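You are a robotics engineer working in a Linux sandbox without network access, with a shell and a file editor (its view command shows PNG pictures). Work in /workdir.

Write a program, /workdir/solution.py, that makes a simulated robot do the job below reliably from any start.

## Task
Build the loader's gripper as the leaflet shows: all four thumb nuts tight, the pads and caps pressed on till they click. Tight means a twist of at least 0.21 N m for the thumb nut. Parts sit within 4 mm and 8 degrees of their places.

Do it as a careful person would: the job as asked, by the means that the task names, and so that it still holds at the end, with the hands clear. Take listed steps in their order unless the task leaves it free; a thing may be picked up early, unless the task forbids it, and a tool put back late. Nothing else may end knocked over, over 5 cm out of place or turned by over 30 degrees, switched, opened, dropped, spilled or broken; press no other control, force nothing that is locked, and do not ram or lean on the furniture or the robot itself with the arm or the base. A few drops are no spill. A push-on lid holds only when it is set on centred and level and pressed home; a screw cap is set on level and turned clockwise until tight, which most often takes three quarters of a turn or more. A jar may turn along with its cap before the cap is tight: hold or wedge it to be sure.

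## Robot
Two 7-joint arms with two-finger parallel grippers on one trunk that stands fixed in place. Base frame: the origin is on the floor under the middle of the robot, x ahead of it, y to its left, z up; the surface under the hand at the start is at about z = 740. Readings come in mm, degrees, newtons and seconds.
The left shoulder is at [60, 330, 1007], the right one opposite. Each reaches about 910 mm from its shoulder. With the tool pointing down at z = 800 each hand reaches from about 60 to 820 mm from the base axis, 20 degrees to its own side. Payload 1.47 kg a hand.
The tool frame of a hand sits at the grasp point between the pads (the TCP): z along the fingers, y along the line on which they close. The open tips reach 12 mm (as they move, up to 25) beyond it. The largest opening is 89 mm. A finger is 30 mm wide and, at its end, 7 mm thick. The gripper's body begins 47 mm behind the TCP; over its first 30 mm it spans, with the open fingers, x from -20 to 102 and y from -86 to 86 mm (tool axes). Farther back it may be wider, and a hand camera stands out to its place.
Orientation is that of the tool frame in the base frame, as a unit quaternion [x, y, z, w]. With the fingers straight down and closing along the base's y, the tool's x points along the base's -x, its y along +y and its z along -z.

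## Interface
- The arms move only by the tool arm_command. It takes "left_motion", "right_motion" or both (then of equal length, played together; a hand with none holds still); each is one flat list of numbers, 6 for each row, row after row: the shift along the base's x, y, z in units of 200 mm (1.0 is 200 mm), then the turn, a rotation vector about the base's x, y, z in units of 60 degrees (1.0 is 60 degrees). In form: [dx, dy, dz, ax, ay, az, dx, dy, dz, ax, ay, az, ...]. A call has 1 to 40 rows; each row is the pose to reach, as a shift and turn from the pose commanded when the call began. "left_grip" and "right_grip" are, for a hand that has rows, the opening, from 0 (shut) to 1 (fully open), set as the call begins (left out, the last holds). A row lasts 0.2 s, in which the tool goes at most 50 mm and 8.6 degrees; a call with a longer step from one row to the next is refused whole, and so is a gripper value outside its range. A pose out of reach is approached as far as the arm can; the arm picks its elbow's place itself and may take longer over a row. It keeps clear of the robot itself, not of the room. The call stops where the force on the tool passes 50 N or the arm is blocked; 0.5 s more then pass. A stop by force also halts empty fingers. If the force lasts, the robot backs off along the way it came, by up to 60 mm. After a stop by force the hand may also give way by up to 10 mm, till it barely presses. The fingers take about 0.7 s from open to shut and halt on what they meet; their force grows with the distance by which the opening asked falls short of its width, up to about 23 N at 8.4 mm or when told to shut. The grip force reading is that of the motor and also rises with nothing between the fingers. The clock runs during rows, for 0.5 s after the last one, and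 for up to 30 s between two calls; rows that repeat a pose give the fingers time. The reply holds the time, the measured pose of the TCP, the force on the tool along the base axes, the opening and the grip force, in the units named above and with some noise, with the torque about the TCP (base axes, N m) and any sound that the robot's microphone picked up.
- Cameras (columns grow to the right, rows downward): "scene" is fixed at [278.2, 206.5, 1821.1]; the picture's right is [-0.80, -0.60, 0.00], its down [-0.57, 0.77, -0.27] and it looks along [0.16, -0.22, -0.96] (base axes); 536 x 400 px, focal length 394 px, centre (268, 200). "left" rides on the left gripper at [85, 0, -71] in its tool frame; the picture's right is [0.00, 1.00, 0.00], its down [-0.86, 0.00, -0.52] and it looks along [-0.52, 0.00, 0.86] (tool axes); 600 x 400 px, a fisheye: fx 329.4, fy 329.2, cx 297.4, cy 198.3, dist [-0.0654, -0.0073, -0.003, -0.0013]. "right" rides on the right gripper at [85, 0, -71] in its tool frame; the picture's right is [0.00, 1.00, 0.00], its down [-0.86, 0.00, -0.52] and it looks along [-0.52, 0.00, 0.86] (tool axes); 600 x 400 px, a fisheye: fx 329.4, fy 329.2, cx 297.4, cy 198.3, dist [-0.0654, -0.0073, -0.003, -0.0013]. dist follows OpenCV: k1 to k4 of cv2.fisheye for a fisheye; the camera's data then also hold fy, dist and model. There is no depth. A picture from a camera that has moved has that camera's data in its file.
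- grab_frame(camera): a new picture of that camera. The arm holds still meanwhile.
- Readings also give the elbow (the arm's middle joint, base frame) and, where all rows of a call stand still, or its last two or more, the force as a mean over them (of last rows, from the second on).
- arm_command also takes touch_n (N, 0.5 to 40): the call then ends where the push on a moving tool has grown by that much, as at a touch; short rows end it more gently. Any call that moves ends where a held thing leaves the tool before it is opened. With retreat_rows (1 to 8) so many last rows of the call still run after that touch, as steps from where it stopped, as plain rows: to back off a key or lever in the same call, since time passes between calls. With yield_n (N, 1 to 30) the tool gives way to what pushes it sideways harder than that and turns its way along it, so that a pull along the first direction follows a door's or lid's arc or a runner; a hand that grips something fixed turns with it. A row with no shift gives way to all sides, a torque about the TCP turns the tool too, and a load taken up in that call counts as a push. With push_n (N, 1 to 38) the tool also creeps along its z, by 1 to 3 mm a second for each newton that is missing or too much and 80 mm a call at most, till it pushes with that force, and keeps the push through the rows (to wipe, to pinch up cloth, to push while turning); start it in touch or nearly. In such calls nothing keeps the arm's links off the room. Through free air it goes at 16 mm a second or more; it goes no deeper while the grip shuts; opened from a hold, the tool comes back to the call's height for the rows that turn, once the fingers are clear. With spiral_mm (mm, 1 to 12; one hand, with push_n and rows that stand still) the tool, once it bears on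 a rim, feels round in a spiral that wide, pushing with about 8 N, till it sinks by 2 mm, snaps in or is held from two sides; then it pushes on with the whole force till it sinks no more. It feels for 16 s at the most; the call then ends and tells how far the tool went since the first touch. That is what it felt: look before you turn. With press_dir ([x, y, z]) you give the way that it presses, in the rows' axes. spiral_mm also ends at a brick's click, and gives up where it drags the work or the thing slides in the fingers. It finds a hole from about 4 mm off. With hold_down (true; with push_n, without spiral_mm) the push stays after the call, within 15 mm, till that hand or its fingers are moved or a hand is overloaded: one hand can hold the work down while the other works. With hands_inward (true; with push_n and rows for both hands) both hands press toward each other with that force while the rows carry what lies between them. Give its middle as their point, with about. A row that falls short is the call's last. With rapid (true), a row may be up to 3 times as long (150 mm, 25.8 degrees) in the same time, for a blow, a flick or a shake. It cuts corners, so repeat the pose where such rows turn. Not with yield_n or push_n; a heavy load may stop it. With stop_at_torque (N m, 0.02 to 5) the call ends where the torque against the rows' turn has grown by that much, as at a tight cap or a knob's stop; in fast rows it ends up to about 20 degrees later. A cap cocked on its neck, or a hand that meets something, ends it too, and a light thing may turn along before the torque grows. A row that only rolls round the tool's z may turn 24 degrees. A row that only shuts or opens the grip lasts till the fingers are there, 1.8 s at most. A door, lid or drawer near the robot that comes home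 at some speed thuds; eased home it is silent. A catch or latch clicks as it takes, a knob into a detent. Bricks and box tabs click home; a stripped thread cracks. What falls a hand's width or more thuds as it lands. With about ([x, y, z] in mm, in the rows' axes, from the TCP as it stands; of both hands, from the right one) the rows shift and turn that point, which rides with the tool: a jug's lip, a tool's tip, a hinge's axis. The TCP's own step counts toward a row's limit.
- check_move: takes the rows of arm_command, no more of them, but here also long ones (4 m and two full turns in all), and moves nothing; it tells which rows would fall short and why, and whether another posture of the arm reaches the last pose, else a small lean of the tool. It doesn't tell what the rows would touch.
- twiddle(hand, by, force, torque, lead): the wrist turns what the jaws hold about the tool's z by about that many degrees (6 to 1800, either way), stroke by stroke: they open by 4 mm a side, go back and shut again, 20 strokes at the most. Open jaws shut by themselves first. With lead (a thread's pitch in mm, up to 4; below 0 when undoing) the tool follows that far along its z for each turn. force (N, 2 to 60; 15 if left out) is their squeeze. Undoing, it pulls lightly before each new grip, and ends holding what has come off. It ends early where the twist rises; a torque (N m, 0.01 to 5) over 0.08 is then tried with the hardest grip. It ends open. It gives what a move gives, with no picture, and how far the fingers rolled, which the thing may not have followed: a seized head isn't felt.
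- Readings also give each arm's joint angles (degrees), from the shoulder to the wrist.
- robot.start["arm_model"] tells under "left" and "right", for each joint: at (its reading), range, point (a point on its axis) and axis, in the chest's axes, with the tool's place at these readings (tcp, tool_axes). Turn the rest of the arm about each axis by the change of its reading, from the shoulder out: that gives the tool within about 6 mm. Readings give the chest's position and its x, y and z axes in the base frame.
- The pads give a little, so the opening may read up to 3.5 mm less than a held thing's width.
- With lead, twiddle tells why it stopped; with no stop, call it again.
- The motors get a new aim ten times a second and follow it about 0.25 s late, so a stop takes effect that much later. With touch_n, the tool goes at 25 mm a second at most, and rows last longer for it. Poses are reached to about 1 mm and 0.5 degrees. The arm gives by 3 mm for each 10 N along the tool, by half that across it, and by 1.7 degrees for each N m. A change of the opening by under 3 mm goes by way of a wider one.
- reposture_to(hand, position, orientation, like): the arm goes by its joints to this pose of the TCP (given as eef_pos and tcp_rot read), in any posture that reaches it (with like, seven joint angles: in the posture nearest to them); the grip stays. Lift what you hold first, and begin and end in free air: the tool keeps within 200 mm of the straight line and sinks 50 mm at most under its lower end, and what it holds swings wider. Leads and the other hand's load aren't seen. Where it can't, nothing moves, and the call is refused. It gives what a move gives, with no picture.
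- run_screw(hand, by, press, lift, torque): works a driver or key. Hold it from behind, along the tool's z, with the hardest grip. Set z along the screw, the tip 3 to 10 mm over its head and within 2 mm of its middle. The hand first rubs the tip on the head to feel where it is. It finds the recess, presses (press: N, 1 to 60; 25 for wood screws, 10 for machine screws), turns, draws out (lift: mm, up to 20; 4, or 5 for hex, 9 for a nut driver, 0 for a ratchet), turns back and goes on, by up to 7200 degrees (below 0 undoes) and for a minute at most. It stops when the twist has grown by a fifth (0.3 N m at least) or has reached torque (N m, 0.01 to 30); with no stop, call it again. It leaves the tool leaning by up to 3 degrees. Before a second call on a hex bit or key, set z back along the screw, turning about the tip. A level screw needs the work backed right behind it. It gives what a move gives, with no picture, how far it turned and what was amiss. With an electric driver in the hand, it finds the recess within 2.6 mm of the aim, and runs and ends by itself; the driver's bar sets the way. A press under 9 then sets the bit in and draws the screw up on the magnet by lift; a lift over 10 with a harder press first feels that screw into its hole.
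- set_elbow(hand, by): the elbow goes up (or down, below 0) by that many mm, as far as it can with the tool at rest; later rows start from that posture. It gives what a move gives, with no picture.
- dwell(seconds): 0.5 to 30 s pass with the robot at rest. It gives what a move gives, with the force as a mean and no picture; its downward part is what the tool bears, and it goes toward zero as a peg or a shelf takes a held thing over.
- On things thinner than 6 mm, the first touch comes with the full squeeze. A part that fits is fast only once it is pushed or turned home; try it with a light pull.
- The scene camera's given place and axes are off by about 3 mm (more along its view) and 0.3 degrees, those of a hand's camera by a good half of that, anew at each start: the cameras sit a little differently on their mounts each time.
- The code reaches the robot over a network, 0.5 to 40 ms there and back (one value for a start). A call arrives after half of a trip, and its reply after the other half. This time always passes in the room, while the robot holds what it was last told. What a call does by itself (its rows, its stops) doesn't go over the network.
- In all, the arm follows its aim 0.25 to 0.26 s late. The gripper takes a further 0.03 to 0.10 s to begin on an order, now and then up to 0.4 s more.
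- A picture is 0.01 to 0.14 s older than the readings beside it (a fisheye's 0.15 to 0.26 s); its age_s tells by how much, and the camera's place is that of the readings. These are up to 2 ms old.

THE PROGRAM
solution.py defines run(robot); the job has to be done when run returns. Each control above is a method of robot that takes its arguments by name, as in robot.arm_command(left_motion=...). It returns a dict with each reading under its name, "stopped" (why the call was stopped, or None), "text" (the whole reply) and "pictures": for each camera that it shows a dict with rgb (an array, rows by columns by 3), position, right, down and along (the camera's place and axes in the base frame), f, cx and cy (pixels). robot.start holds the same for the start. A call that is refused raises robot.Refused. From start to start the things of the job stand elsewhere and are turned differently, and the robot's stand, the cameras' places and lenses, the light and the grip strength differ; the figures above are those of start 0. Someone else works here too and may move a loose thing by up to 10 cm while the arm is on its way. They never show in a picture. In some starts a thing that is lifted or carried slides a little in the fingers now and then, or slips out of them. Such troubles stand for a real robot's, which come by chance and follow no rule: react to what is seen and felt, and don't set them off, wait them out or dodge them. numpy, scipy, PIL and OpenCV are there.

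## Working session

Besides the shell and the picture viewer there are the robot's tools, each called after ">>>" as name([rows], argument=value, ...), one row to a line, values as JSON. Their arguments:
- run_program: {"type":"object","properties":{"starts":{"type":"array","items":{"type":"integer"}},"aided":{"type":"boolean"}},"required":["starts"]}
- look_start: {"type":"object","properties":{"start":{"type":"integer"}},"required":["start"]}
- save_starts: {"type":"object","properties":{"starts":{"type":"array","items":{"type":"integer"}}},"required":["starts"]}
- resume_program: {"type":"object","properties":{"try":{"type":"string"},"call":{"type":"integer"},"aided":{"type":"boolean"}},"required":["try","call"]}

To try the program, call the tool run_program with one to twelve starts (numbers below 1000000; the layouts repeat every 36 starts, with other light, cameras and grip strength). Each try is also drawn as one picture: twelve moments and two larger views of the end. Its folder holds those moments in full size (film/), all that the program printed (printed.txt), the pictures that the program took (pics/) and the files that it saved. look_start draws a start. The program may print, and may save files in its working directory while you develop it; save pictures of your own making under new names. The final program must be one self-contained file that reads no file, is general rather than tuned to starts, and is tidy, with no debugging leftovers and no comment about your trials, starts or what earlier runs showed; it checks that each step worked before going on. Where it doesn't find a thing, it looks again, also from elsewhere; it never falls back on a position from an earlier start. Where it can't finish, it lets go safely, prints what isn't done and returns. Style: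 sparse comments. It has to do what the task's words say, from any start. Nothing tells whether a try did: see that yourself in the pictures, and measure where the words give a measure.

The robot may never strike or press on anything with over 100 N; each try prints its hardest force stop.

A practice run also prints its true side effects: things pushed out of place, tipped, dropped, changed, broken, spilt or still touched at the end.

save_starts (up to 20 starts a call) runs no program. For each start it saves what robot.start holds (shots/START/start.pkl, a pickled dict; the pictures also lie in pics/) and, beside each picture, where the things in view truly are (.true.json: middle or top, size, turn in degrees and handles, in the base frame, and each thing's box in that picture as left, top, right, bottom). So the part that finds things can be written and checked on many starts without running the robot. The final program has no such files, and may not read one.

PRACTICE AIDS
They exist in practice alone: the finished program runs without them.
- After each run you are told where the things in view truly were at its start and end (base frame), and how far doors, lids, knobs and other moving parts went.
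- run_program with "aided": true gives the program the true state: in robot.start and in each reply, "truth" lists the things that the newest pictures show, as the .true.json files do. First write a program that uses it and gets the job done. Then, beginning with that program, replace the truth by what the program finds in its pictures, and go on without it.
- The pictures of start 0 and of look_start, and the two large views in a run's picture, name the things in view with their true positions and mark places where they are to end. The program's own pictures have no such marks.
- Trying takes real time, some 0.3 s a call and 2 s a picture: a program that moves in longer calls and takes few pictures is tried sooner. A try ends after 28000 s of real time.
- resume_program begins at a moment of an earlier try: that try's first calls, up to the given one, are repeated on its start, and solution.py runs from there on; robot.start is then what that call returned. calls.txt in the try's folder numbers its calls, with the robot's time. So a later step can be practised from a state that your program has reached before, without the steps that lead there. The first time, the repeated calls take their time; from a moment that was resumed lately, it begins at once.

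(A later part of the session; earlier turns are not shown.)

```bash
cd /workdir; cat src/j_grips.py src/k_lookout.py; cat dev/build.sh dev/digest.sh dev/fn.sh dev/resume.sh dev/inject.py
```

```text
# ---------------------------------------------------------------- choosing grips and places

Grip = namedtuple("Grip", "cost hand tool opening hold width")
ATTITUDES = np.array([(DOWN @ turn([0, pitch, 0]) @ turn([roll, 0, 0]))[2]
                      for pitch in range(-30, 61, 5) for roll in range(-45, 46, 15)])


def gripping(x, y, yaw, pitch, tips, width):
    """The tool pose that pinches at (x, y) with the fingers' lowest corner at height `tips`."""
    aside = np.clip(0.4 * pitch, -9, 9)
    z = tips + (15 - abs(aside)) * abs(np.sin(np.radians(pitch)))
    return aimed(x, y, z, yaw, pitch) @ pose([aside, 0, -tip_reach(width)])


@lru_cache(None)
def hand_corners(width):
    return corners_of(hand_solids(width) + hand_solids(width + 12) + [CAMERA_BODY])


def resting(part, hold, width):
    """The attitude in which a part held so is best set down: its cost, and up in the tool's frame and the fall that remains."""
    axis = hold[:3, 2] * (-1 if part.kit.reversible and hold[2, 2] > 0 else 1)
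    ups = np.vstack([ATTITUDES, axis]) if axis[2] < -0.45 else ATTITUDES
    low = (apply(hold, corners_of(part.solids)) @ ups.T).min(0)
    fall = np.maximum(low - (hand_corners(round(width)) @ ups.T).min(0) + 1, 0)
    cosine = ups @ axis
    tilt = np.degrees(np.arccos(np.clip(np.abs(cosine) if part.kit.reversible else cosine, -1, 1)))
    centre, risk = middle(part.solids[:1]), tilt / part.kit.steady
    excess = np.maximum(ups @ apply(hold, centre) - low + fall - np.hypot(part.kit.width / 2, centre[2]), 0)
    cost = np.where(risk <= 1, (4 + 2 * excess * risk) * risk, 14 + np.abs(tilt - 90) / 8) + fall * np.maximum(1, fall / 5)
    best = cost.argmin()
    return cost[best], ups[best], low[best] - fall[best]


def pinches(part):
    """Where the jaws can lie on a part: the point between them and their axis, in its frame, and the width."""
    body, up = part.solids[0], part.T[2, :3]
    height, z = body.z1 - body.z0, (body.z0 + body.z1) / 2
    if body.round_as:
        yaws = np.arange(0, 180, 15) if abs(up[2]) > 0.7 else heading(up) + np.array([90])
        ways = [((0, 0, z), turn([0, 0, yaw])[0] * [1, -1, 1], 2 * body.round_as[2]) for yaw in yaws]
        return ways + [((0, 0, z), UP, height)] * (len(part.solids) == 1)
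    ways = [((x, y, z), axis, width) for x, y, yaw in part.kit.grips[::2]
            for axis, width in ((turn([0, 0, yaw])[:, 1], part.kit.width), (UP, height))]
    return ways + [((0, 0, z), np.array([1.0, 0, 0]), np.ptp(body.outline[:, 0]))] * (part.kind == "toggle link")


def awkward_grips(part):
    """Tilted grips on a part in any pose, as (cost of the grip itself, tool, hold, width), cheapest first."""
    body, found = part.solids[0], []
    grid = np.mgrid[-24:25, 0:1, -30:31].reshape(3, -1).T.astype(float)
    for point, axis, width in pinches(part):
        point, axis = apply(part.T, point), part.T[:3, :3] @ axis
        slope, level = np.degrees(np.arcsin(np.clip(axis[2], -1, 1))), unit(axis * [1, 1, 0])
        for roll in {0, -5, 5, -12, 12, round(np.clip(slope, -22, 22)), round(np.clip(slope, -40, 40))} - {-2, -1, 1, 2}:
            if abs(slope - roll) > 50 or abs(slope) > 80:
                continue
            y = level * np.cos(np.radians(roll)) + UP * np.sin(np.radians(roll))
            z = unit(UP - y[2] * y)
            frame = pose(point, np.c_[np.cross(y, z), y, z])
            settled = inverse(frame) @ moved(part.T, np.r_[0, 0, 0, turning(axis, y)], point)
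            side = np.array([0, width / 2 - (0.3 if body.round_as else 2.5), 0])
            patch = grid[np.maximum(*(body.distance(apply(inverse(settled), grid + s * side)) for s in SIDES)) < 0]
            if not len(patch):
                continue
            top = patch[np.abs(patch[:, 0]) <= np.abs(patch[:, 0]).min() + 4, 2].max()
            bottom = max(apply(settled, body.corners)[:, 2].min() + 1.8, top - 18)
            for slide, yaw, pitch, tips in product((0, -6, 6), (0, 180), (-30, -15, 0, 8, 15, 22, 30, 37, 45, 60),
                                                   np.linspace(min(bottom, top - 4), top - 4, 4)):
                back = inverse(gripping(slide, 0, yaw, pitch, tips, width))
                held = apply(back, patch)
                bite = np.minimum(tip_reach(width) - held[:, 2], 15 - np.abs(held[:, 0])).max()
                if bite > 3:
                    cost = resting(part, back @ settled, width)[0] + 20 / min(bite, 10) + abs(slide) / 8
                    cost += abs(slope - roll) / 4 + abs(roll) / 10 + abs(pitch) / 12
                    found.append((cost, frame @ inverse(back), back @ settled, width))
    return sorted(found, key=lambda grip: grip[0])


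class Planner(Mover):
    def __init__(self, robot):
        super().__init__(robot)
        self.failed = []

    def cost(self, hand, T, opening, things, lean=0.0):
        """How awkward it is to bring the open fingers down to this pose; inf if they can't get there."""
        if hand.slack(T) < 3 - 4.5 * lean or hand.side * T[1, 3] < -240 or apart(T[:3, 3], self.other(hand).home[:3, 3]) < 200:
            return np.inf
        M, X = hand.leaned(T, 3), hand_skin(round(opening))
        P = apply(M, X)
        if P[:, 2].min() < TABLE + 0.5 or gap(P, things, 2) < 0.4 or gap(P[X[:, 2] < -20], self.bench.upright(), 16) < 16:
            return np.inf
        room = min(gap(P + upward(M) * h, things, 8) for h in (7, 20, 35))
        q = self.posture(hand, M, 8) if room > 1.2 else None
        if q is None or self.posture(hand, hand.leaned(raised(T, 60)), 8) is None:
            return np.inf
        failures = sum(np.linalg.norm(F[:3, 3] - T[:3, 3]) < 10 and angle_between(F, T) < 25 for F in self.failed)
        strain = max(0, abs(q[6]) - 120) / 60 + max(0, 30 - hand.slack(M)) / 15 + abs(q[2]) / 10
        return 24 / room - 3 + 4 * angle_between(M, T) + strain + 12 * failures

    def opened(self, hand, T, width, things):
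        """The cost of coming down to this pose with the best opening for a thing that wide, and that opening."""
        openings = [min(width + 2 * spare, 88) for spare in (8, 5, 3)]
        return min((self.cost(hand, T, opening, things) + 16 / max(opening - width, 1), opening) for opening in openings)

    def grips(self, hand, part):
        """The ways in which this hand can take an upright part from straight above."""
        kit, things, found = part.kit, self.bench.things(part), []
        for x, y, yaw in kit.grips if tilt_of(part.T) < 1 else ():
            G = gripping(x, y, yaw, 0, kit.tips, kit.width)
            cost, opening = self.opened(hand, part.T @ G, kit.width, things)
            if cost < np.inf:
                cost += apart((x, y), kit.grips[0]) / 12 - hand.side * part.T[1, 3] / 300
                found.append(Grip(cost, hand, part.T @ G, opening, inverse(G), kit.width))
        return found

    def rescue(self, part):
        """The best grip of any kind that takes the part from where it lies to the table, or None."""
        things, outline = self.bench.things(), apply(part.T, skin(part.solids, 2))
        best = Grip(np.inf, *[None] * 5)
        for cost, T, hold, width in awkward_grips(part):
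            if cost + 1 > min(best.cost, 45):
                break
            P = apply(inverse(T), outline)
            between = P[(np.abs(P[:, 0]) < 17) & (P[:, 2] < tip_reach(width) + 2), 1]
            span = max(width, 2 * np.abs(between).max(initial=0))
            for hand in self.hands:
                more, opening = self.opened(hand, T, span, things)
                if cost + more < best.cost:
                    best = Grip(cost + more, hand, T, opening, hold, width)
        return best if best.hand else None

    def seating(self, hand, part, hold, seat):
        """The best of the part's equal poses in a seat, for a hand that holds it so: cost and pose."""
        things, opening = self.bench.things(part), part.kit.width + 8
        poses = [seat @ flat(0, 0, 0, yaw) for yaw in range(0, 360, part.kit.period or 15)]
        return min(((self.cost(hand, S @ inverse(hold), opening, things, 3), S) for S in poses), key=lambda c: c[0])

    def finishers(self, part, seat):
        """The hands and holds with which the part can well be put into its seat, and their costs."""
        kit, ways = part.kit, []
        for hand in self.hands:
            holds = [inverse(gripping(x, y, yaw, 0, kit.tips, kit.width)) for x, y, yaw in kit.grips]
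            costs = [self.seating(hand, part, hold, seat)[0] for hold in (holds if kit.period else holds[:1])]
            stretched = part.kind == "thumb nut" and hand.slack(seat @ inverse(holds[0])) < 6
            ways += [(cost + 40 * stretched, hand, hold) for cost, hold in zip(np.resize(costs, len(holds)), holds) if cost < np.inf]
        least = min((cost for cost, _, _ in ways), default=0)
        return [(cost - least, hand, hold) for cost, hand, hold in ways if cost < least + 30]

    def clearing(self, hand, finishers):
        """Where and how this hand can set its load down, so that a finisher can take it from there."""
        part, bench = hand.load, self.bench
        things, (_, up, low) = bench.things(part), resting(part, hand.hold, hand.width)
        attitude = pose([0, 0, -low], turn(turning(DOWN @ up, UP)) @ DOWN) @ hand.hold
        attitude = shifted(attitude, -apply(attitude, middle(part.solids)) * [1, 1, 0])
        outline, upright = apply(attitude, skin(part.solids, 10)), tilt_of(attitude) < 2
        size, spots = np.hypot(*outline[:, :2].T).max(), []
        for X, Y in product(range(-440, 441, 40), range(-220, 141, 30)):
            p = apply(bench.base, [X, Y, 4])
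            room = gap(np.array([p, p + 26 * UP]), things, size + (60 if upright else 120)) - size
            reach = min(hand.slack(aimed(*p, 0)), max([h.slack(aimed(*p, 0)) for _, h, _ in finishers], default=99))
            if room > 15 - 0.7 * size and reach > 0 and bench.on_table(p, 40 if upright else 85):
                spots.append((apart(p, hand.aim[:3, 3]) / 150 + abs(X) / 300 - room / 10 - min(reach, 60) / 30, X, Y))
        best = np.inf, None
        for rank, (_, X, Y) in enumerate(sorted(spots)[:60]):
            for yaw in range(0, 360, 30):
                place = bench.base @ flat(X, Y, 0, yaw)
                P, S = apply(place, outline), place @ attitude
                if gap(P, things, 20) < 20 or not bench.on_table(P, 20).all():
                    continue
                T = S @ inverse(hand.hold)
                cost = self.cost(hand, T, hand.width + 12, things) + rank / 10 + angle_between(T, hand.aim) / 90
                if cost < best[0] and upright and finishers:
                    cost += 20 * all(self.cost(h, S @ inverse(hold), part.kit.width + 16, things) > 4 for _, h, hold in finishers)
                if cost < best[0]:
                    best = cost, S
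            if best[0] < 3 + rank / 5:
                break
        if best[1] is None:
            raise Trouble(f"there is no free place for the {part.kind}")
        return best[1]

    def ease(self, part, T):
        """How well a part at this pose lies for gripping."""
        P, yaw = apply(T, skin(part.solids)), heading(T[:, 0]) + part.kit.grips[0][2]
        room = gap(P + 3 * UP, self.bench.things(part), 40) + min(gap(P, self.bench.upright(), 110), 110)
        reach = max(hand.slack(aimed(*P.mean(0), yaw, pitch)) for hand in self.hands for pitch in (-35, 0, 35))
        return room + 2 * min(reach, 25)

    def strokes(self, part):
        """Pushes that would slide and swing the part over free table: gain, point of contact, direction, length, end pose."""
        things, X, ease = self.bench.things(part), skin(part.solids, 3), self.ease(part, part.T)
        P, centre = apply(part.T, X), middle(part.solids[:1])
        gyration = np.mean(np.sum((X - centre) ** 2, axis=1)) / 2
        for way, share in product(range(0, 360, 20), (0, -0.45, 0.45, -0.75, 0.75) if part.kit.period else (0,)):
            d, T = turn([0, 0, way])[:, 0], part.T
            aside = np.cross(P - apply(T, centre), d)[:, 2]
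            line = P[np.abs(aside - share * np.abs(aside).max()) < 4]
            if not len(line):
                continue
            contact = line[(line @ d).argmin()]
            for far in range(8, 121, 8):
                at = contact + d * (far - 8)
                lever = at - apply(T, centre)
                T = moved(T, np.r_[8 * d, 0, 0, np.degrees(8 * np.cross(lever, d)[2] / (gyration + lever @ lever)) * bool(share)], at)
                Q = apply(T, X[::3])
                if gap(Q + 2 * UP, things, 3) < 0.5 or not self.bench.on_table(Q, 20).all() or angle_between(T, part.T) > 60:
                    break
                if far % 24 == 0:
                    yield self.ease(part, T) - ease - far / 8, contact, d, far, T

    def shove(self, part):
        """A stroke of the shut fingers that takes the part to a better place: hand, first pose, shift, the part's end pose."""
        things, heights = self.bench.things(part), apply(part.T, corners_of(part.solids))[:, 2]
        for gain, contact, d, far, end in sorted(self.strokes(part), key=lambda stroke: -stroke[0])[:80]:
            for pitch, yaw, tips, back in product((0, 15, 30, 45), (90, 270, 0, 180),
                                                  np.arange(heights.min() + 2.5, heights.max() - 3, 5)[:3], (14, 21, 28)):
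                T, shift = gripping(*(contact - d * back)[:2], heading(d) + yaw, pitch, tips, 0), d * (far + 5)
                for hand in self.hands:
                    if self.cost(hand, T, 0, things + [part.thing()]) < 12 and all(
                            self.cost(hand, shifted(T, shift * s), 0, things) < 12 for s in np.linspace(1, 0, far // 12, False)):
                        note('shove', gain, heading(d), far, pitch, yaw, tips, back, heading(end[:, 0]) - heading(part.T[:, 0]))  #DEV
                        return hand, T, shift, end
        raise Trouble(f"the {part.kind} can't be reached where it lies")


# ---------------------------------------------------------------- looking about

LOOKOUTS = [(s * X, Y, yaw) for X, Y, yaw in ((330, 0, 90), (150, -150, 150), (350, 120, 30), (380, -120, 0), (120, 60, 200))
            for s in SIDES]


class Lookout(Planner):
    def survey(self):
        pictures = self.robot.start["pictures"]
        views = [hand.view_of(pictures[hand.name]) for hand in self.hands]
        scene = View(pictures["scene"], np.zeros(6))
        scene.table = table_colour(scene)
        self.bench = bench = Bench(views + [scene])
        note('base', bench.base[:3, 3], heading(bench.base[:, 0]))  #DEV
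        for hand in sorted(self.hands, key=lambda h: h.side * h.aim[1, 3]):
            bench.pictures = self.round_fixture(hand)
            views += bench.pictures
        bench.base, fixes = calibrate(views, bench.base)
        note('base', bench.base[:3, 3], heading(bench.base[:, 0]))  #DEV
        for hand in self.hands:
            hand.fix = fixes[hand.name]
        bench.find_leaflet(views + [scene])
        for i, view in enumerate(views):
            bench.study(view, bench.base[:3, 3], 600 if i < 2 else 320, 2.0)
        for kind in bench.missing():
            with suppress(Trouble):
                self.hunt(kind)

    def busy(self):
        return min(self.hands, key=lambda hand: hand.parked)

    def hand_for(self, p):
        return max(self.hands, key=lambda hand: min(hand.slack(aimed(*p, 0)), 60) + hand.side * p[1] / 5 - 15 * hand.parked)

    def pictures_from(self, hand, poses):
        self.spread(hand, 89)
        poses = sorted((T for T in poses if T is not None), key=lambda T: self.posture(hand, hand.leaned(T))[6])
        views = []
        for T in poses[::-1] if hand.angles()[6] > 0 else poses:
            with suppress(NoWay):
                self.travel(hand, T)
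                views.append(hand.look())
        return views

    def round_fixture(self, hand):
        self.spread(hand, 89)
        p = apply(self.bench.base, [-5, 0, 165])
        return self.pictures_from(hand, [self.viewpoint(hand, p, yaw, 10, 55) for yaw in (45, 135, 225, 315)])

    def tour(self, hand):
        """Four pictures of the fixture, by which the levers and the parts around it are brought up to date."""
        views = self.round_fixture(hand)
        for lever in self.bench.levers():
            if not self.bench.refit_lever(views, lever, 4):
                self.bench.refit_lever(views, lever, 50)
        for view in views:
            self.bench.study(view, self.bench.base[:3, 3], 320, 2.0)
        return views

    def around(self, p, height, yaws, pitch=0.0):
        hand = self.hand_for(p)
        self.spread(hand, 89)
        p = np.r_[p[:2], height]
        views = self.pictures_from(hand, [self.viewpoint(hand, p, yaw(hand), pitch) for yaw in yaws])
        for view in views:
            self.bench.study(view, p, 2 * (height - TABLE), 1.5 if height < 920 else 2.0)
        return views

    def hunt(self, kind):
        """Look for a missing part, first where it was last seen, then farther and farther from there."""
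        bench = self.bench
        near = bench.base[:3, 3] if bench.last_seen is None else bench.last_seen
        places = [(apart(near, p), p, 980, [lambda hand, yaw=yaw: -hand.side * yaw], 12)
                  for X, Y, yaw in LOOKOUTS for p in [apply(bench.base, [X, Y, 0])]]
        places.append((0, near, 910, [lambda hand, yaw=yaw: yaw + heading(hand.outward(near)) for yaw in (110, 250)], 0))
        places.append((gap(np.r_[near[:2], TABLE][None], bench.built(), 500) - 60,))
        views, tried, toured = [], [], False
        for _, *place in sorted(places, key=lambda place: place[0]):
            if kind not in bench.missing():
                return
            note('hunt', kind, place[:1])  #DEV
            views += self.around(*place) if place else self.tour(next(h for h in self.hands if h.name == bench.pictures[0].name))
            toured |= not place
            clues = [Clue(view, bench, kind) for view in views] if kind in bench.missing() else []
            for spot in suspects(clues, kind)[:3]:
                fresh = all(apart(spot, p) > 25 for p in tried)
                if kind in bench.missing() and fresh and (toured or gap(spot[None], bench.built(), 100) >= 100):
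                    tried.append(spot)
                    self.locate(kind, spot, clues)

    def locate(self, kind, spot, clues):
        """Take close pictures of a suspect place, and list the part if it lies there."""
        bench, solids = self.bench, SHAPES[kind]
        note('suspect', spot)  #DEV
        height = spot[2] + 85 + 0.25 * np.ptp(corners_of(solids), axis=0).max()
        views = self.around(spot, height, [lambda hand, yaw=yaw: yaw + heading(hand.outward(spot)) for yaw in (60, 180, 300)])
        T = pose_of(clues + [Clue(view, bench, kind) for view in views], bench, kind, spot) if kind in bench.missing() else None
        if T is None:
            return
        if tilt_of(T) < 4:
            T = moved(T, np.r_[0, 0, 0, turning(T[:3, 2], UP)], apply(T, middle(solids)))
            T = raised(T, (TABLE - T[2, 3]) * (abs(TABLE - T[2, 3]) < 2.5))
        bench.loose.append(Part(kind, T, 150))
        for view in views: show(view, [(solids, T)], 'stray')  #DEV
#!/bin/bash
# build.sh final | dev [extra.py]
cd /workdir
if [ "$1" = final ]; then cat src/*.py | grep -v '#DEV' > solution.py; else cat src/*.py dev/devlog.py $2 > solution.py; fi
python3 -c "import ast;ast.parse(open('solution.py').read())" && wc -l solution.py
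#!/bin/bash
for d in /workdir/runs/$1*; do echo "--- ${d##*/} $(grep -h '^END' $d/log.txt)"; python3 - $d/log.txt <<'PY'
import sys,re
out=[]
for l in open(sys.argv[1]):
    w=l.split()
    if not w: continue
    if w[0]=='==': step=' '.join(w[1:4]); continue
    if w[0]=='INJECT': out.append(f'\n  [{step}] INJ '+re.sub(r'\.\d+','',l[7:].strip()))
    elif w[0]=='TROUBLE': out.append('!'+l[8:48].strip().replace('the ',''))
    elif w[0]=='hunt': out.append('h')
    elif w[0]=='suspect': out.append('s')
    elif w[0]=='pose': m=re.search(r'\[(.*?)\] (\S+) (\S+) (\d+)',l); out.append('pose(%s t%.0f %s)'%(re.sub(r'\.\d+|,','',m[1]),float(m[2]),m[3]))
    elif w[0] in('shove','straighten','REFUSED','gone'): out.append(w[0]+(w[1] if w[0]=='straighten' else ''))
    elif w[0]=='clearing' : out.append('set'+str(round(float(w[4]))))
    elif w[0]=='slide': out.append('slide'+w[3])
print(' '.join(out))
PY
done
show () 
{ 
    f=runs/${RUN:-021}_start$1/log.txt;
    n=$(grep -n "$2" $f | sed -n "${3}p" | cut -d: -f1);
    echo "--- $1 $3";
    sed -n "$((n-$4)),$((n+${5:-0}))p" $f | sed "s/'\(left\|right\)_motion'/m/; s/; the commanded pose.*//" | cut -c1-200
}
#!/bin/bash
# resume.sh run call extra.py : extra.py defines go(job)
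cd /workdir
d=$(ls -d runs/$1*); f=$d/state/$(printf %04d $2).pkl
{ cat $3; echo; echo "import base64"; echo "STATE = pickle.loads(base64.b64decode('$(base64 -w0 $f)'))"; echo "def run(robot):"; echo "    go(restore(robot, STATE))"; } > /tmp/extra.py
dev/build.sh dev /tmp/extra.py; echo $d


DROPS = 2
_glide, _run2 = Hand.glide, run
PLAN = dict(n=0)
def glide(hand, way):
    if hand.load:
        PLAN['n'] += 1
        if PLAN['n'] in PLAN['at'] and len(way) > 3:
            cut = int(PLAN['rng'].uniform(0, 1) * (len(way) - 1)) + 1
            if cut > 1: _glide(hand, way[:cut])
            d = unit(way[min(cut + 2, len(way) - 1)][:3, 3] - hand.aim[:3, 3]) * 20
            note('INJECT', hand.load.kind, (hand.aim @ hand.hold)[:3, 3])
            hand.rows([np.r_[d, 0, 0, 0], np.r_[d, 0, 0, 0]], hand.width + 10)
            hand.grip(0)
    _glide(hand, way)
Hand.glide = glide
def run(robot):
    PLAN['rng'] = np.random.default_rng(int(abs(robot.start['left_eef_pos'][0] * robot.start['right_eef_pos'][1])) + SEED)
    PLAN['at'] = set(PLAN['rng'].choice(np.arange(1, 22), DROPS, replace=False).tolist())
    note('PLAN', PLAN['at'])
    _run2(robot)
SEED = 0
```

```bash
cd /workdir; cat dev/devlog.py; for d in runs/021_*; do echo "$d $(grep '^lever' $d/log.txt | tail -2 | tr '\n' ' ')"; done; grep -n 'straighten' runs/021_*/log.txt runs/020_*/log.txt | cut -c1-120; ls runs/021_start24 runs/021_start24/state
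```

```text
import pickle, os
LOG = open('log.txt', 'w')
VIEWS = []
T0 = time.time()
NCALL = [0]
def note(*a):
    print(*[np.round(x, 2).tolist() if isinstance(x, np.ndarray) else (round(x, 2) if isinstance(x, float) else x) for x in a], file=LOG, flush=True)
def log_call(hand, control, arguments, reply):
    NCALL[0] += 1
    h = hand.name
    a = {k: (np.round(np.array(v[-6:]) * [200, 200, 200, 60, 60, 60], 1).tolist(), len(v) // 6) if k.endswith('motion') else (round(v, 2) if isinstance(v, float) else v) for k, v in arguments.items() if k not in ('like', 'orientation', 'position', 'hand')}
    extra = {k: v for k, v in reply.items() if not (k.startswith(('left_', 'right_', 'chest')) or k in ('t', 'text', 'pictures', 'stopped', 'truth') or 'joints allow' in k or k.startswith('stopped'))}
    note(f'  #{NCALL[0]} t={reply.get("t")}', h[0], control[:4], a, '->', reply.get(h + '_eef_pos'), 'F', reply.get(h + '_contact_force'), 'M', reply.get(h + '_torque'), 'w', reply.get(h + '_gripper_width'), 'j3/7', [reply[h + '_joint angles'][i] for i in (2, 6)] if h + '_joint angles' in reply else '', (reply.get('stopped') or '').replace('the force on the tool changed by as much as was asked', 'TOUCH')[:200], extra or '')
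def log_view(view, reply):
    NCALL[0] += 1
    view.n = NCALL[0]
    note(f'  #{NCALL[0]} look', view.name, view.tool[:3, 3])
    VIEWS.append(dict(n=view.n, name=view.name, tool=view.tool, truth=reply.get('truth')))
    pickle.dump(VIEWS, open('views.pkl', 'wb'))
def show(view, things, tag):
    s = 2
    im = cv2.resize((255 * (view.rgb / 255.) ** .8).astype(np.uint8), None, fx=s, fy=s, interpolation=cv2.INTER_CUBIC)
    for k, (solids, T) in enumerate(things):
        P, t = view.edges(solids, T, [x for j, x in enumerate(things) if j != k])
        for p in (view.project(apply(T, P)) + .5) * s - .5: cv2.circle(im, (int(p[0] * 16), int(p[1] * 16)), 9, (0, 255, 0) if k == 0 else (255, 0, 255), -1, cv2.LINE_AA, 4)
    cv2.imwrite(f'dbg_{getattr(view, "n", 0):03d}_{tag.replace(" ", "_")}.jpg', im[:, :, ::-1])

def _part(p):
    return {k: v for k, v in vars(p).items() if k not in ('solids', 'kit')}
def _view(v):
    d = {k: x for k, x in vars(v).items() if k not in ('rgb', 'tone', 'covers')}
    d['jpg'] = cv2.imencode('.png', v.rgb)[1].tobytes()
    return d
def checkpoint(job, tag):
    b = job.bench
    state = dict(base=b.base, leaflet=b.leaflet, loose=[_part(p) for p in b.loose], fitted=[_part(p) for p in b.fitted],
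        pictures=[_view(v) for v in b.pictures], last_seen=b.last_seen,
        hands=[{k: (_part(v) if isinstance(v, Part) else v) for k, v in vars(h).items() if k not in ('robot', 'readings')} for h in job.hands],
        readings={k: v for k, v in job.readings.items() if k not in ('pictures', 'truth')}, n=NCALL[0], tag=tag)
    os.makedirs('state', exist_ok=True)
    pickle.dump(state, open(f'state/{NCALL[0]:04d}.pkl', 'wb'))
    note('==', NCALL[0], tag, 'real', time.time() - T0, 'cpu', time.process_time())
def restore(robot, state):
    def part(d):
        p = Part(d['kind'], d['T']); vars(p).update(d); return p
    def view(d):
        v = View.__new__(View); vars(v).update(d)
        v.rgb = cv2.imdecode(np.frombuffer(d['jpg'], np.uint8), 1)
        v.tone = cv2.GaussianBlur(np.sqrt(v.rgb.astype(np.float32) + 8), (0, 0), 0.7)
        v.covers = [(hand_solids(88.5), v.tool)]
        return v
    job = Job.__new__(Job); job.robot, job.readings, job.failed = robot, dict(state['readings']), []
    job.bench = b = Bench.__new__(Bench); b.base, b.leaflet = state['base'], state['leaflet']
    b.loose, b.fitted = [part(d) for d in state['loose']], [part(d) for d in state['fitted']]
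    b.pictures, b.last_seen, b.misleading = [view(d) for d in state['pictures']], state['last_seen'], []
    job.hands = []
    for d in state['hands']:
        h = Hand.__new__(Hand); vars(h).update(d); h.robot, h.readings = robot, job.readings
        if h.load: h.load = part(h.load)
        job.hands.append(h)
    NCALL[0] = state['n']
    return job
_run = run
def run(robot):
    try:
        _run(robot)
    except Exception:
        import traceback
        note(traceback.format_exc())
        raise
    finally:
        note('END real', time.time() - T0, 'cpu', time.process_time())
runs/021_start20 lever [-0.44, 36.25] -4.81 0.9 lever [0.06, -35.59] 5.42 0.88 
runs/021_start21 lever [-0.61, 35.77] -5.39 0.93 lever [-0.72, -37.02] 5.26 0.88 
runs/021_start22 lever [-0.24, 36.76] -5.31 0.92 lever [-0.49, -35.53] 5.1 0.9 
runs/021_start23 lever [-0.66, 36.91] -5.32 0.91 lever [-0.05, -35.14] 4.77 0.8 
runs/021_start24 lever [-0.56, 34.94] -5.14 0.89 lever [-1.13, -37.15] 6.28 0.78 
runs/021_start25 lever [-0.99, 36.63] -4.84 0.89 lever [0.42, -34.74] 5.19 0.88 
runs/021_start26 lever [0.64, 36.35] -4.29 0.88 lever [0.98, -35.05] 5.05 0.78 
runs/021_start27 lever [0.58, 36.17] -5.17 0.85 lever [0.04, -35.7] 4.69 0.91 
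runs/021_start28 lever [0.32, 36.71] -5.95 0.87 lever [1.15, -34.73] 5.1 0.88 
runs/021_start29 lever [-0.24, 36.34] -4.93 0.92 lever [0.21, -35.7] 5.05 0.89 
runs/021_start30 lever [-0.47, 36.99] -5.27 0.89 lever [-0.3, -36.12] 4.97 0.89 
runs/021_start31 lever [0.14, 36.44] -5.03 0.91 lever [0.19, -35.46] 5.1 0.86 
runs/021_start23/log.txt:400:straighten 1.93
runs/021_start23/log.txt:803:straighten -1.45
runs/021_start24/log.txt:783:straighten 1.12
runs/021_start31/log.txt:701:straighten -1.4
runs/020_start11/log.txt:755:straighten 1.38
runs/020_start19/log.txt:949:straighten -0.99
runs/020_start4/log.txt:330:straighten 2.76
runs/021_start24:
calls.txt
dbg_021_pre.jpg
dbg_025_grip.jpg
dbg_030_hand.jpg
dbg_038_done.jpg
dbg_045_pre.jpg
dbg_049_grip.jpg
dbg_054_hand.jpg
dbg_064_done.jpg
dbg_072_pre.jpg
dbg_076_grip.jpg
dbg_088_done.jpg
dbg_095_pre.jpg
dbg_099_grip.jpg
dbg_113_done.jpg
dbg_121_pre.jpg
dbg_125_grip.jpg
dbg_136_done.jpg
dbg_143_pre.jpg
dbg_147_grip.jpg
dbg_158_done.jpg
dbg_165_pre.jpg
dbg_169_grip.jpg
dbg_174_hand.jpg
dbg_184_done.jpg
dbg_192_pre.jpg
dbg_196_grip.jpg
dbg_200_hand.jpg
dbg_209_done.jpg
dbg_217_pre.jpg
dbg_221_grip.jpg
dbg_245_pre.jpg
dbg_249_grip.jpg
dbg_253_hand.jpg
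dbg_260_done.jpg
dbg_268_pre.jpg
dbg_272_grip.jpg
dbg_282_pre.jpg
dbg_286_grip.jpg
dbg_291_hand.jpg
dbg_301_done.jpg
dbg_308_pre.jpg
dbg_312_grip.jpg
dbg_324_done.jpg
dbg_331_pre.jpg
dbg_335_grip.jpg
dbg_345_pre.jpg
dbg_349_grip.jpg
dbg_353_hand.jpg
dbg_364_done.jpg
dbg_371_pre.jpg
dbg_375_grip.jpg
dbg_380_hand.jpg
dbg_388_done.jpg
dbg_395_pre.jpg
dbg_399_grip.jpg
dbg_411_done.jpg
dbg_418_pre.jpg
dbg_422_grip.jpg
dbg_434_done.jpg
dbg_442_pre.jpg
dbg_446_grip.jpg
dbg_461_done.jpg
dbg_468_pre.jpg
dbg_472_grip.jpg
dbg_478_hand.jpg
dbg_490_done.jpg
dbg_498_pre.jpg
dbg_502_grip.jpg
dbg_515_done.jpg
dbg_523_pre.jpg
dbg_527_grip.jpg
dbg_535_hand.jpg
dbg_547_done.jpg
film
film.png
log.txt
pics
printed.txt
solution.py
state
views.pkl

runs/021_start24/state:
0018.pkl
0042.pkl
0068.pkl
0092.pkl
0117.pkl
0140.pkl
0162.pkl
0188.pkl
0213.pkl
0264.pkl
0305.pkl
0328.pkl
0368.pkl
0392.pkl
0415.pkl
0438.pkl
0465.pkl
0494.pkl
0519.pkl
0551.pkl
```

```bash
cd /workdir; . dev/fn.sh; grep -n "^lever\|^==\|straighten\|seated" runs/021_start24/log.txt | tail -50 | cut -c1-160
```

```text
371:lever [-0.55, 35.92] -5.55 0.85
372:lever [-1.05, -35.77] 4.52 0.84
373:seated toggle link [1.09, -0.04, 0.05] [-50.0, 26.67] -144.74 0.84 463
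374:== 264 toggle link real 1460.87 cpu 190.69
430:lever [-0.74, 35.62] -5.75 0.87
431:lever [-1.27, -36.87] 6.18 0.75
432:seated toggle link [-0.35, 1.51, 0.12] [-51.24, -26.34] -37.45 0.93 496
433:== 305 spacer sleeve real 1636.79 cpu 216.95
461:lever [-0.79, 35.6] -5.69 0.85
462:lever [-1.43, -36.91] 6.08 0.8
463:seated spacer sleeve [-0.33, 0.68, 0.6] [-0.68, 35.67] -75.0 0.84 297
464:== 328 spacer sleeve real 1745.7 cpu 233.46
517:lever [-0.91, 35.5] -5.75 0.84
518:lever [-1.57, -37.07] 6.04 0.75
519:seated spacer sleeve [0.26, 1.09, 0.74] [-0.61, -36.12] 135.0 0.82 295
520:== 368 cover plate real 1948.2 cpu 276.88
551:lever [-0.64, 35.69] -5.76 0.88
552:lever [-1.43, -36.88] 6.1 0.75
553:seated cover plate [0.57, 0.72, -0.12] [-14.72, 0.57] 0.01 0.89 729
554:== 392 thumb nut real 2014.37 cpu 288.08
583:lever [-0.81, 35.45] -5.72 0.86
584:lever [-1.41, -37.11] 6.04 0.81
585:seated thumb nut [-0.3, 0.07, 0.28] [-0.07, 35.7] 120.0 0.79 386
586:== 415 thumb nut real 2193.72 cpu 305.04
615:lever [-0.88, 35.49] -5.71 0.86
616:lever [-1.43, -37.03] 6.02 0.77
617:seated thumb nut [-0.41, 0.12, 0.54] [-0.12, -36.41] 105.0 0.73 392
618:== 438 port cap real 2369.46 cpu 319.95
653:lever [-0.63, 35.9] -5.52 0.86
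654:lever [-1.08, -36.39] 6.12 0.85
655:seated port cap [-0.1, -0.28, 1.25] [-112.06, 0.58] 59.93 0.8 329
656:== 465 port cap real 2472.54 cpu 337.59
695:lever [-0.61, 36.11] -5.55 0.83
696:lever [-1.05, -36.34] 6.29 0.79
697:seated port cap [0.22, 0.11, 1.15] [-156.45, 0.95] -45.07 0.83 224
698:== 494 jaw pad real 2580.47 cpu 353.04
715:lever [-0.81, 35.61] -5.87 0.76
731:lever [-0.62, 35.97] -6.07 0.91
732:lever [-1.29, -36.79] 6.01 0.76
733:seated jaw pad [-0.13, 0.11, 0.3] [148.3, 20.13] 99.45 0.73 179
734:== 519 jaw pad real 2661.28 cpu 369.22
753:lever [-0.94, -37.33] 6.03 0.87
761:lever [-0.67, -37.25] 6.28 0.87
779:lever [-0.63, 35.93] -6.05 0.9
780:lever [-0.95, -37.07] 6.21 0.78
781:seated jaw pad [0.02, 0.62, 0.24] [147.81, -20.81] 156.01 0.81 187
782:== 551 end real 2750.31 cpu 386.24
783:straighten 1.12
803:lever [-0.56, 34.94] -5.14 0.89
804:lever [-1.13, -37.15] 6.28 0.78
```

```bash
cd /workdir; . dev/fn.sh; show 23 "met something" 1 9 6; show 30 "met something" 1 9 6;  show 20 "fingers missed" 1 12 4; show 27 "another grip" 1 6 8
```

```text
--- 23 1
== 344 spacer sleeve real 1875.21 cpu 265.55
choose spacer sleeve [488.92, -115.5, 740.0] right True 4.05 36 tilt 0.0
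  #345 t=1107.2 r arm_ {'right_grip': 0.4, m: ([0.0, 0.0, 0.0, 0.0, 0.0, 0.0], 1)} -> [552.3, -19.9, 904.9] F [0.7, 0.4, -0.3] M [-0.02, -0.03, -0.03] w 36.3 j3/7 [-0.2, 150.7]  {'head pan, tilt': [-5
  #346 t=1110.6 r repo {} -> [489.2, -115.7, 826.0] F [0.3, 0.1, -0.3] M [0.01, 0.0, 0.0] w 36.3 j3/7 [2.6, 27.2]  {'head pan, tilt': [-5.7, 53.8]}
  #347 look right [490.03, -115.39, 825.45]
pre spacer sleeve [489.67, -115.58, 740.0] [0.75, -0.08, 0.0] 0.0
  #348 t=1112.7 r arm_ {m: ([0.8, -0.1, -16.0, -0.0, 0.0, 0.0], 1)} -> [489.2, -115.0, 810.7] F [1.0, -0.1, 0.3] M [0.01, 0.03, 0.0] w 36.3 j3/7 [2.5, 27.4]  {'head pan, tilt': [-5.7, 53.8]}
  #349 t=1115.3 r arm_ {'touch_n': 4, m: ([0.0, 0.0, -42.0, 0.0, 0.0, 0.0], 9)} -> [490.6, -115.6, 772.4] F [-0.1, 0.0, 0.7] M [-0.01, -0.02, 0.02] w 36.3 j3/7 [-0.4, 26.4] stopped in row 9 (right han
  #350 t=1116.4 r arm_ {m: ([0.0, 0.0, 45.0, 0.0, 0.0, 0.0], 2)} -> [489.0, -115.4, 817.9] F [0.3, -0.8, -0.1] M [0.0, 0.0, 0.0] w 36.3 j3/7 [-0.3, 26.5]  {'head pan, tilt': [-5.7, 53.8]}
TROUBLE the fingers met something on their way down
choose spacer sleeve [489.67, -115.58, 740.0] right True 4.6 36 tilt 0.0
  #351 t=1123.2 r repo {} -> [489.9, -115.8, 825.9] F [-0.3, 0.7, -0.4] M [-0.02, 0.01, -0.04] w 36.3 j3/7 [4.0, -152.4]  {'head pan, tilt': [-5.7, 53.8]}
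  #352 look right [490.24, -115.8, 825.67]
pre spacer sleeve [489.85, -115.76, 740.0] [0.17, -0.18, 0.0] 0.0
  #353 t=1125.4 r arm_ {m: ([0.2, -0.2, -16.0, -0.0, 0.0, -0.0], 1)} -> [489.8, -114.1, 809.7] F [0.6, -0.2, 1.1] M [0.02, -0.02, 0.0] w 36.3 j3/7 [4.1, -152.0]  {'head pan, tilt': [-5.7, 53.8]}
  #354 t=1127.7 r arm_ {'touch_n': 4, m: ([0.0, 0.0, -42.0, -0.0, 0.0, 0.0], 9)} -> [489.9, -116.1, 767.0] F [0.1, -0.6, 0.1] M [0.03, -0.01, -0.01] w 36.3 j3/7 [1.7, -153.2]  {'head pan, tilt': [-5.7
--- 30 1
== 329 cover plate real 1763.54 cpu 237.43
choose cover plate [721.13, -277.58, 740.0] right True 3.11 72 tilt 0.0
  #330 t=1081.7 r arm_ {'right_grip': 0.81, m: ([0.0, 0.0, 0.0, 0.0, 0.0, 0.0], 1)} -> [586.0, -31.9, 904.9] F [-0.6, -0.2, 0.5] M [0.01, -0.01, -0.05] w 71.5 j3/7 [0.4, -112.5]  
  #331 t=1084.2 r repo {} -> [735.8, -264.0, 821.6] F [0.0, 0.1, 0.3] M [-0.03, 0.0, -0.03] w 71.5 j3/7 [0.2, -35.4]  
  #332 look right [736.4, -264.07, 821.29]
pre cover plate [720.42, -277.13, 740.0] [-0.7, 0.44, 0.0] -48.25
  #333 t=1086.5 r arm_ {m: ([-0.8, 0.6, -16.0, -0.0, 0.0, 0.6], 1)} -> [736.0, -264.8, 805.6] F [0.0, -0.5, -0.3] M [-0.01, 0.02, 0.0] w 71.5 j3/7 [0.3, -36.0]  
  #334 t=1089.2 r arm_ {'touch_n': 4, m: ([0.0, 0.0, -42.0, -0.0, -0.0, -0.0], 9)} -> [734.5, -264.7, 765.0] F [0.4, -0.1, 0.0] M [-0.01, -0.02, -0.04] w 71.5 j3/7 [0.4, -35.9] stopped in row 9 (right
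  #335 t=1090.1 r arm_ {m: ([0.0, 0.0, 45.0, 0.0, 0.0, 0.0], 2)} -> [737.1, -263.7, 810.5] F [-0.6, 0.8, -1.8] M [0.03, 0.0, 0.0] w 71.5 j3/7 [0.5, -35.8]  
TROUBLE the fingers met something on their way down
choose cover plate [720.42, -277.13, 740.0] right True 3.51 72 tilt 0.0
  #336 t=1095.4 r repo {} -> [735.5, -263.8, 821.7] F [-0.1, -0.3, 0.4] M [0.02, -0.01, 0.02] w 71.5 j3/7 [-2.3, 142.9]  
  #337 look right [735.66, -263.4, 820.57]
pre cover plate [720.72, -277.42, 740.0] [0.3, -0.29, 0.0] -48.6
  #338 t=1097.8 r arm_ {m: ([0.4, -0.4, -16.0, -0.0, 0.0, -0.4], 1)} -> [735.4, -263.4, 806.0] F [-0.2, 0.2, -0.9] M [-0.03, 0.01, 0.01] w 71.5 j3/7 [-2.4, 143.3]  
  #339 t=1100.1 r arm_ {'touch_n': 4, m: ([0.0, 0.0, -42.0, 0.0, 0.0, -0.0], 9)} -> [735.1, -263.5, 762.6] F [-0.2, -0.1, -0.9] M [-0.02, -0.01, 0.02] w 71.5 j3/7 [-2.6, 143.1]  
--- 20 1
== 105 thumb nut real 746.45 cpu 90.65
choose thumb nut [517.8, -419.82, 740.0] right True -0.4 44 tilt 0.0
  #106 t=413.4 r arm_ {'right_grip': 0.49, m: ([0.0, 0.0, 0.0, 0.0, 0.0, 0.0], 1)} -> [486.5, -31.1, 904.8] F [-0.5, 0.0, -0.1] M [0.0, 0.02, 0.02] w 44.3 j3/7 [2.4, -109.2]  
  #107 t=418.8 r repo {} -> [517.4, -420.1, 846.4] F [-0.3, 0.5, 0.2] M [0.0, 0.0, 0.0] w 44.3 j3/7 [-4.2, 107.8]  
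  #108 look right [517.65, -419.67, 846.2]
pre thumb nut [517.54, -419.9, 740.0] [-0.26, -0.08, 0.0] 0.0
over thumb nut [29, -44]
  #109 t=421.2 r arm_ {m: ([-0.3, -0.1, -16.0, 0.0, 0.0, 0.0], 1)} -> [517.4, -419.5, 831.1] F [-0.9, -0.9, 0.3] M [-0.01, 0.01, 0.0] w 44.3 j3/7 [-4.2, 107.6]  
  #110 t=423.6 r arm_ {'touch_n': 4, m: ([0.0, 0.0, -42.0, 0.0, 0.0, -0.0], 9)} -> [517.7, -419.9, 788.2] F [-0.4, -0.6, -0.2] M [-0.04, 0.0, 0.0] w 44.3 j3/7 [-0.5, 108.3]  
  #111 t=424.7 r arm_ {'right_grip': 0.0, m: ([0.0, 0.0, 0.0, 0.0, 0.0, 0.0], 1)} -> [517.4, -419.9, 787.8] F [-0.9, 0.6, -0.7] M [0.01, 0.0, 0.0] w 0.0 j3/7 [-0.4, 108.3]  
  #112 t=425.8 r arm_ {'right_grip': 0.49, m: ([0.0, 0.0, 0.0, 0.0, 0.0, 0.0], 1)} -> [517.4, -419.9, 787.8] F [0.3, -1.2, 0.2] M [0.02, 0.0, 0.0] w 43.7 j3/7 [-0.4, 108.3]  
  #113 t=426.7 r arm_ {m: ([0.0, 0.0, 45.0, 0.0, 0.0, 0.0], 2)} -> [517.4, -420.4, 833.6] F [-0.1, 0.0, -0.4] M [0.0, -0.01, 0.04] w 43.7 j3/7 [-0.8, 108.3]  
TROUBLE the fingers missed
choose thumb nut [517.54, -419.9, 740.0] right True -0.4 44 tilt 0.0
  #114 t=436.6 r repo {} -> [517.4, -420.1, 845.6] F [0.9, 0.0, -0.6] M [-0.02, -0.03, 0.03] w 43.7 j3/7 [1.6, 79.0]  
  #115 look right [517.45, -419.48, 845.35]
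gone thumb nut [517.54, -419.9, 740.0]
--- 27 1
  #68 t=183.7 r arm_ {'right_grip': 0.49, m: ([0.0, 0.0, 0.0, 0.0, 0.0, 0.0], 1)} -> [300.1, -330.2, 1059.9] F [-0.3, 0.0, 0.8] M [0.01, 0.02, 0.01] w 43.9 j3/7 [0.1, -0.1]  
  #69 t=186.4 l repo {} -> [299.8, 330.1, 1060.2] F [-0.2, -0.6, -0.7] M [0.0, 0.03, 0.0] w 88.8 j3/7 [0.0, 0.3]  
  #70 t=188.7 r repo {} -> [500.3, -562.2, 845.9] F [-1.2, -0.2, 0.8] M [-0.01, 0.01, 0.0] w 43.9 j3/7 [-0.9, -58.2]  
  #71 look right [499.95, -562.33, 845.83]
pre thumb nut [500.46, -562.73, 740.0] [0.55, -0.79, 0.0] 0.0
over thumb nut [30, -38]
TROUBLE the thumb nut needs another grip
choose thumb nut [500.46, -562.73, 740.0] right True -0.88 44 tilt 0.0
  #72 t=199.9 r repo {} -> [500.8, -562.9, 846.4] F [-0.4, 0.0, -0.4] M [0.03, -0.02, -0.03] w 43.9 j3/7 [2.5, -87.2]  
  #73 look right [500.47, -563.23, 845.96]
pre thumb nut [500.36, -562.68, 740.0] [-0.1, 0.05, 0.0] 0.0
over thumb nut [31, -42]
  #74 t=202.8 r arm_ {m: ([-0.1, 0.0, -16.0, 0.0, 0.0, -0.0], 1)} -> [500.8, -562.9, 830.6] F [-0.8, 0.0, -0.4] M [-0.02, 0.03, -0.04] w 43.9 j3/7 [2.4, -87.0]  
  #75 t=205.2 r arm_ {'touch_n': 4, m: ([0.0, 0.0, -42.0, 0.0, 0.0, 0.0], 9)} -> [500.4, -562.6, 788.3] F [0.0, 0.2, 0.1] M [-0.01, -0.03, 0.01] w 43.9 j3/7 [-0.3, -87.8]  
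  #76 t=206.3 r arm_ {'right_grip': 0.0, m: ([0.0, 0.0, 0.0, 0.0, 0.0, 0.0], 1)} -> [500.5, -563.0, 788.0] F [-0.1, -0.6, 0.2] M [0.0, 0.0, 0.0] w 27.6 j3/7 [-0.3, -87.8]  
```

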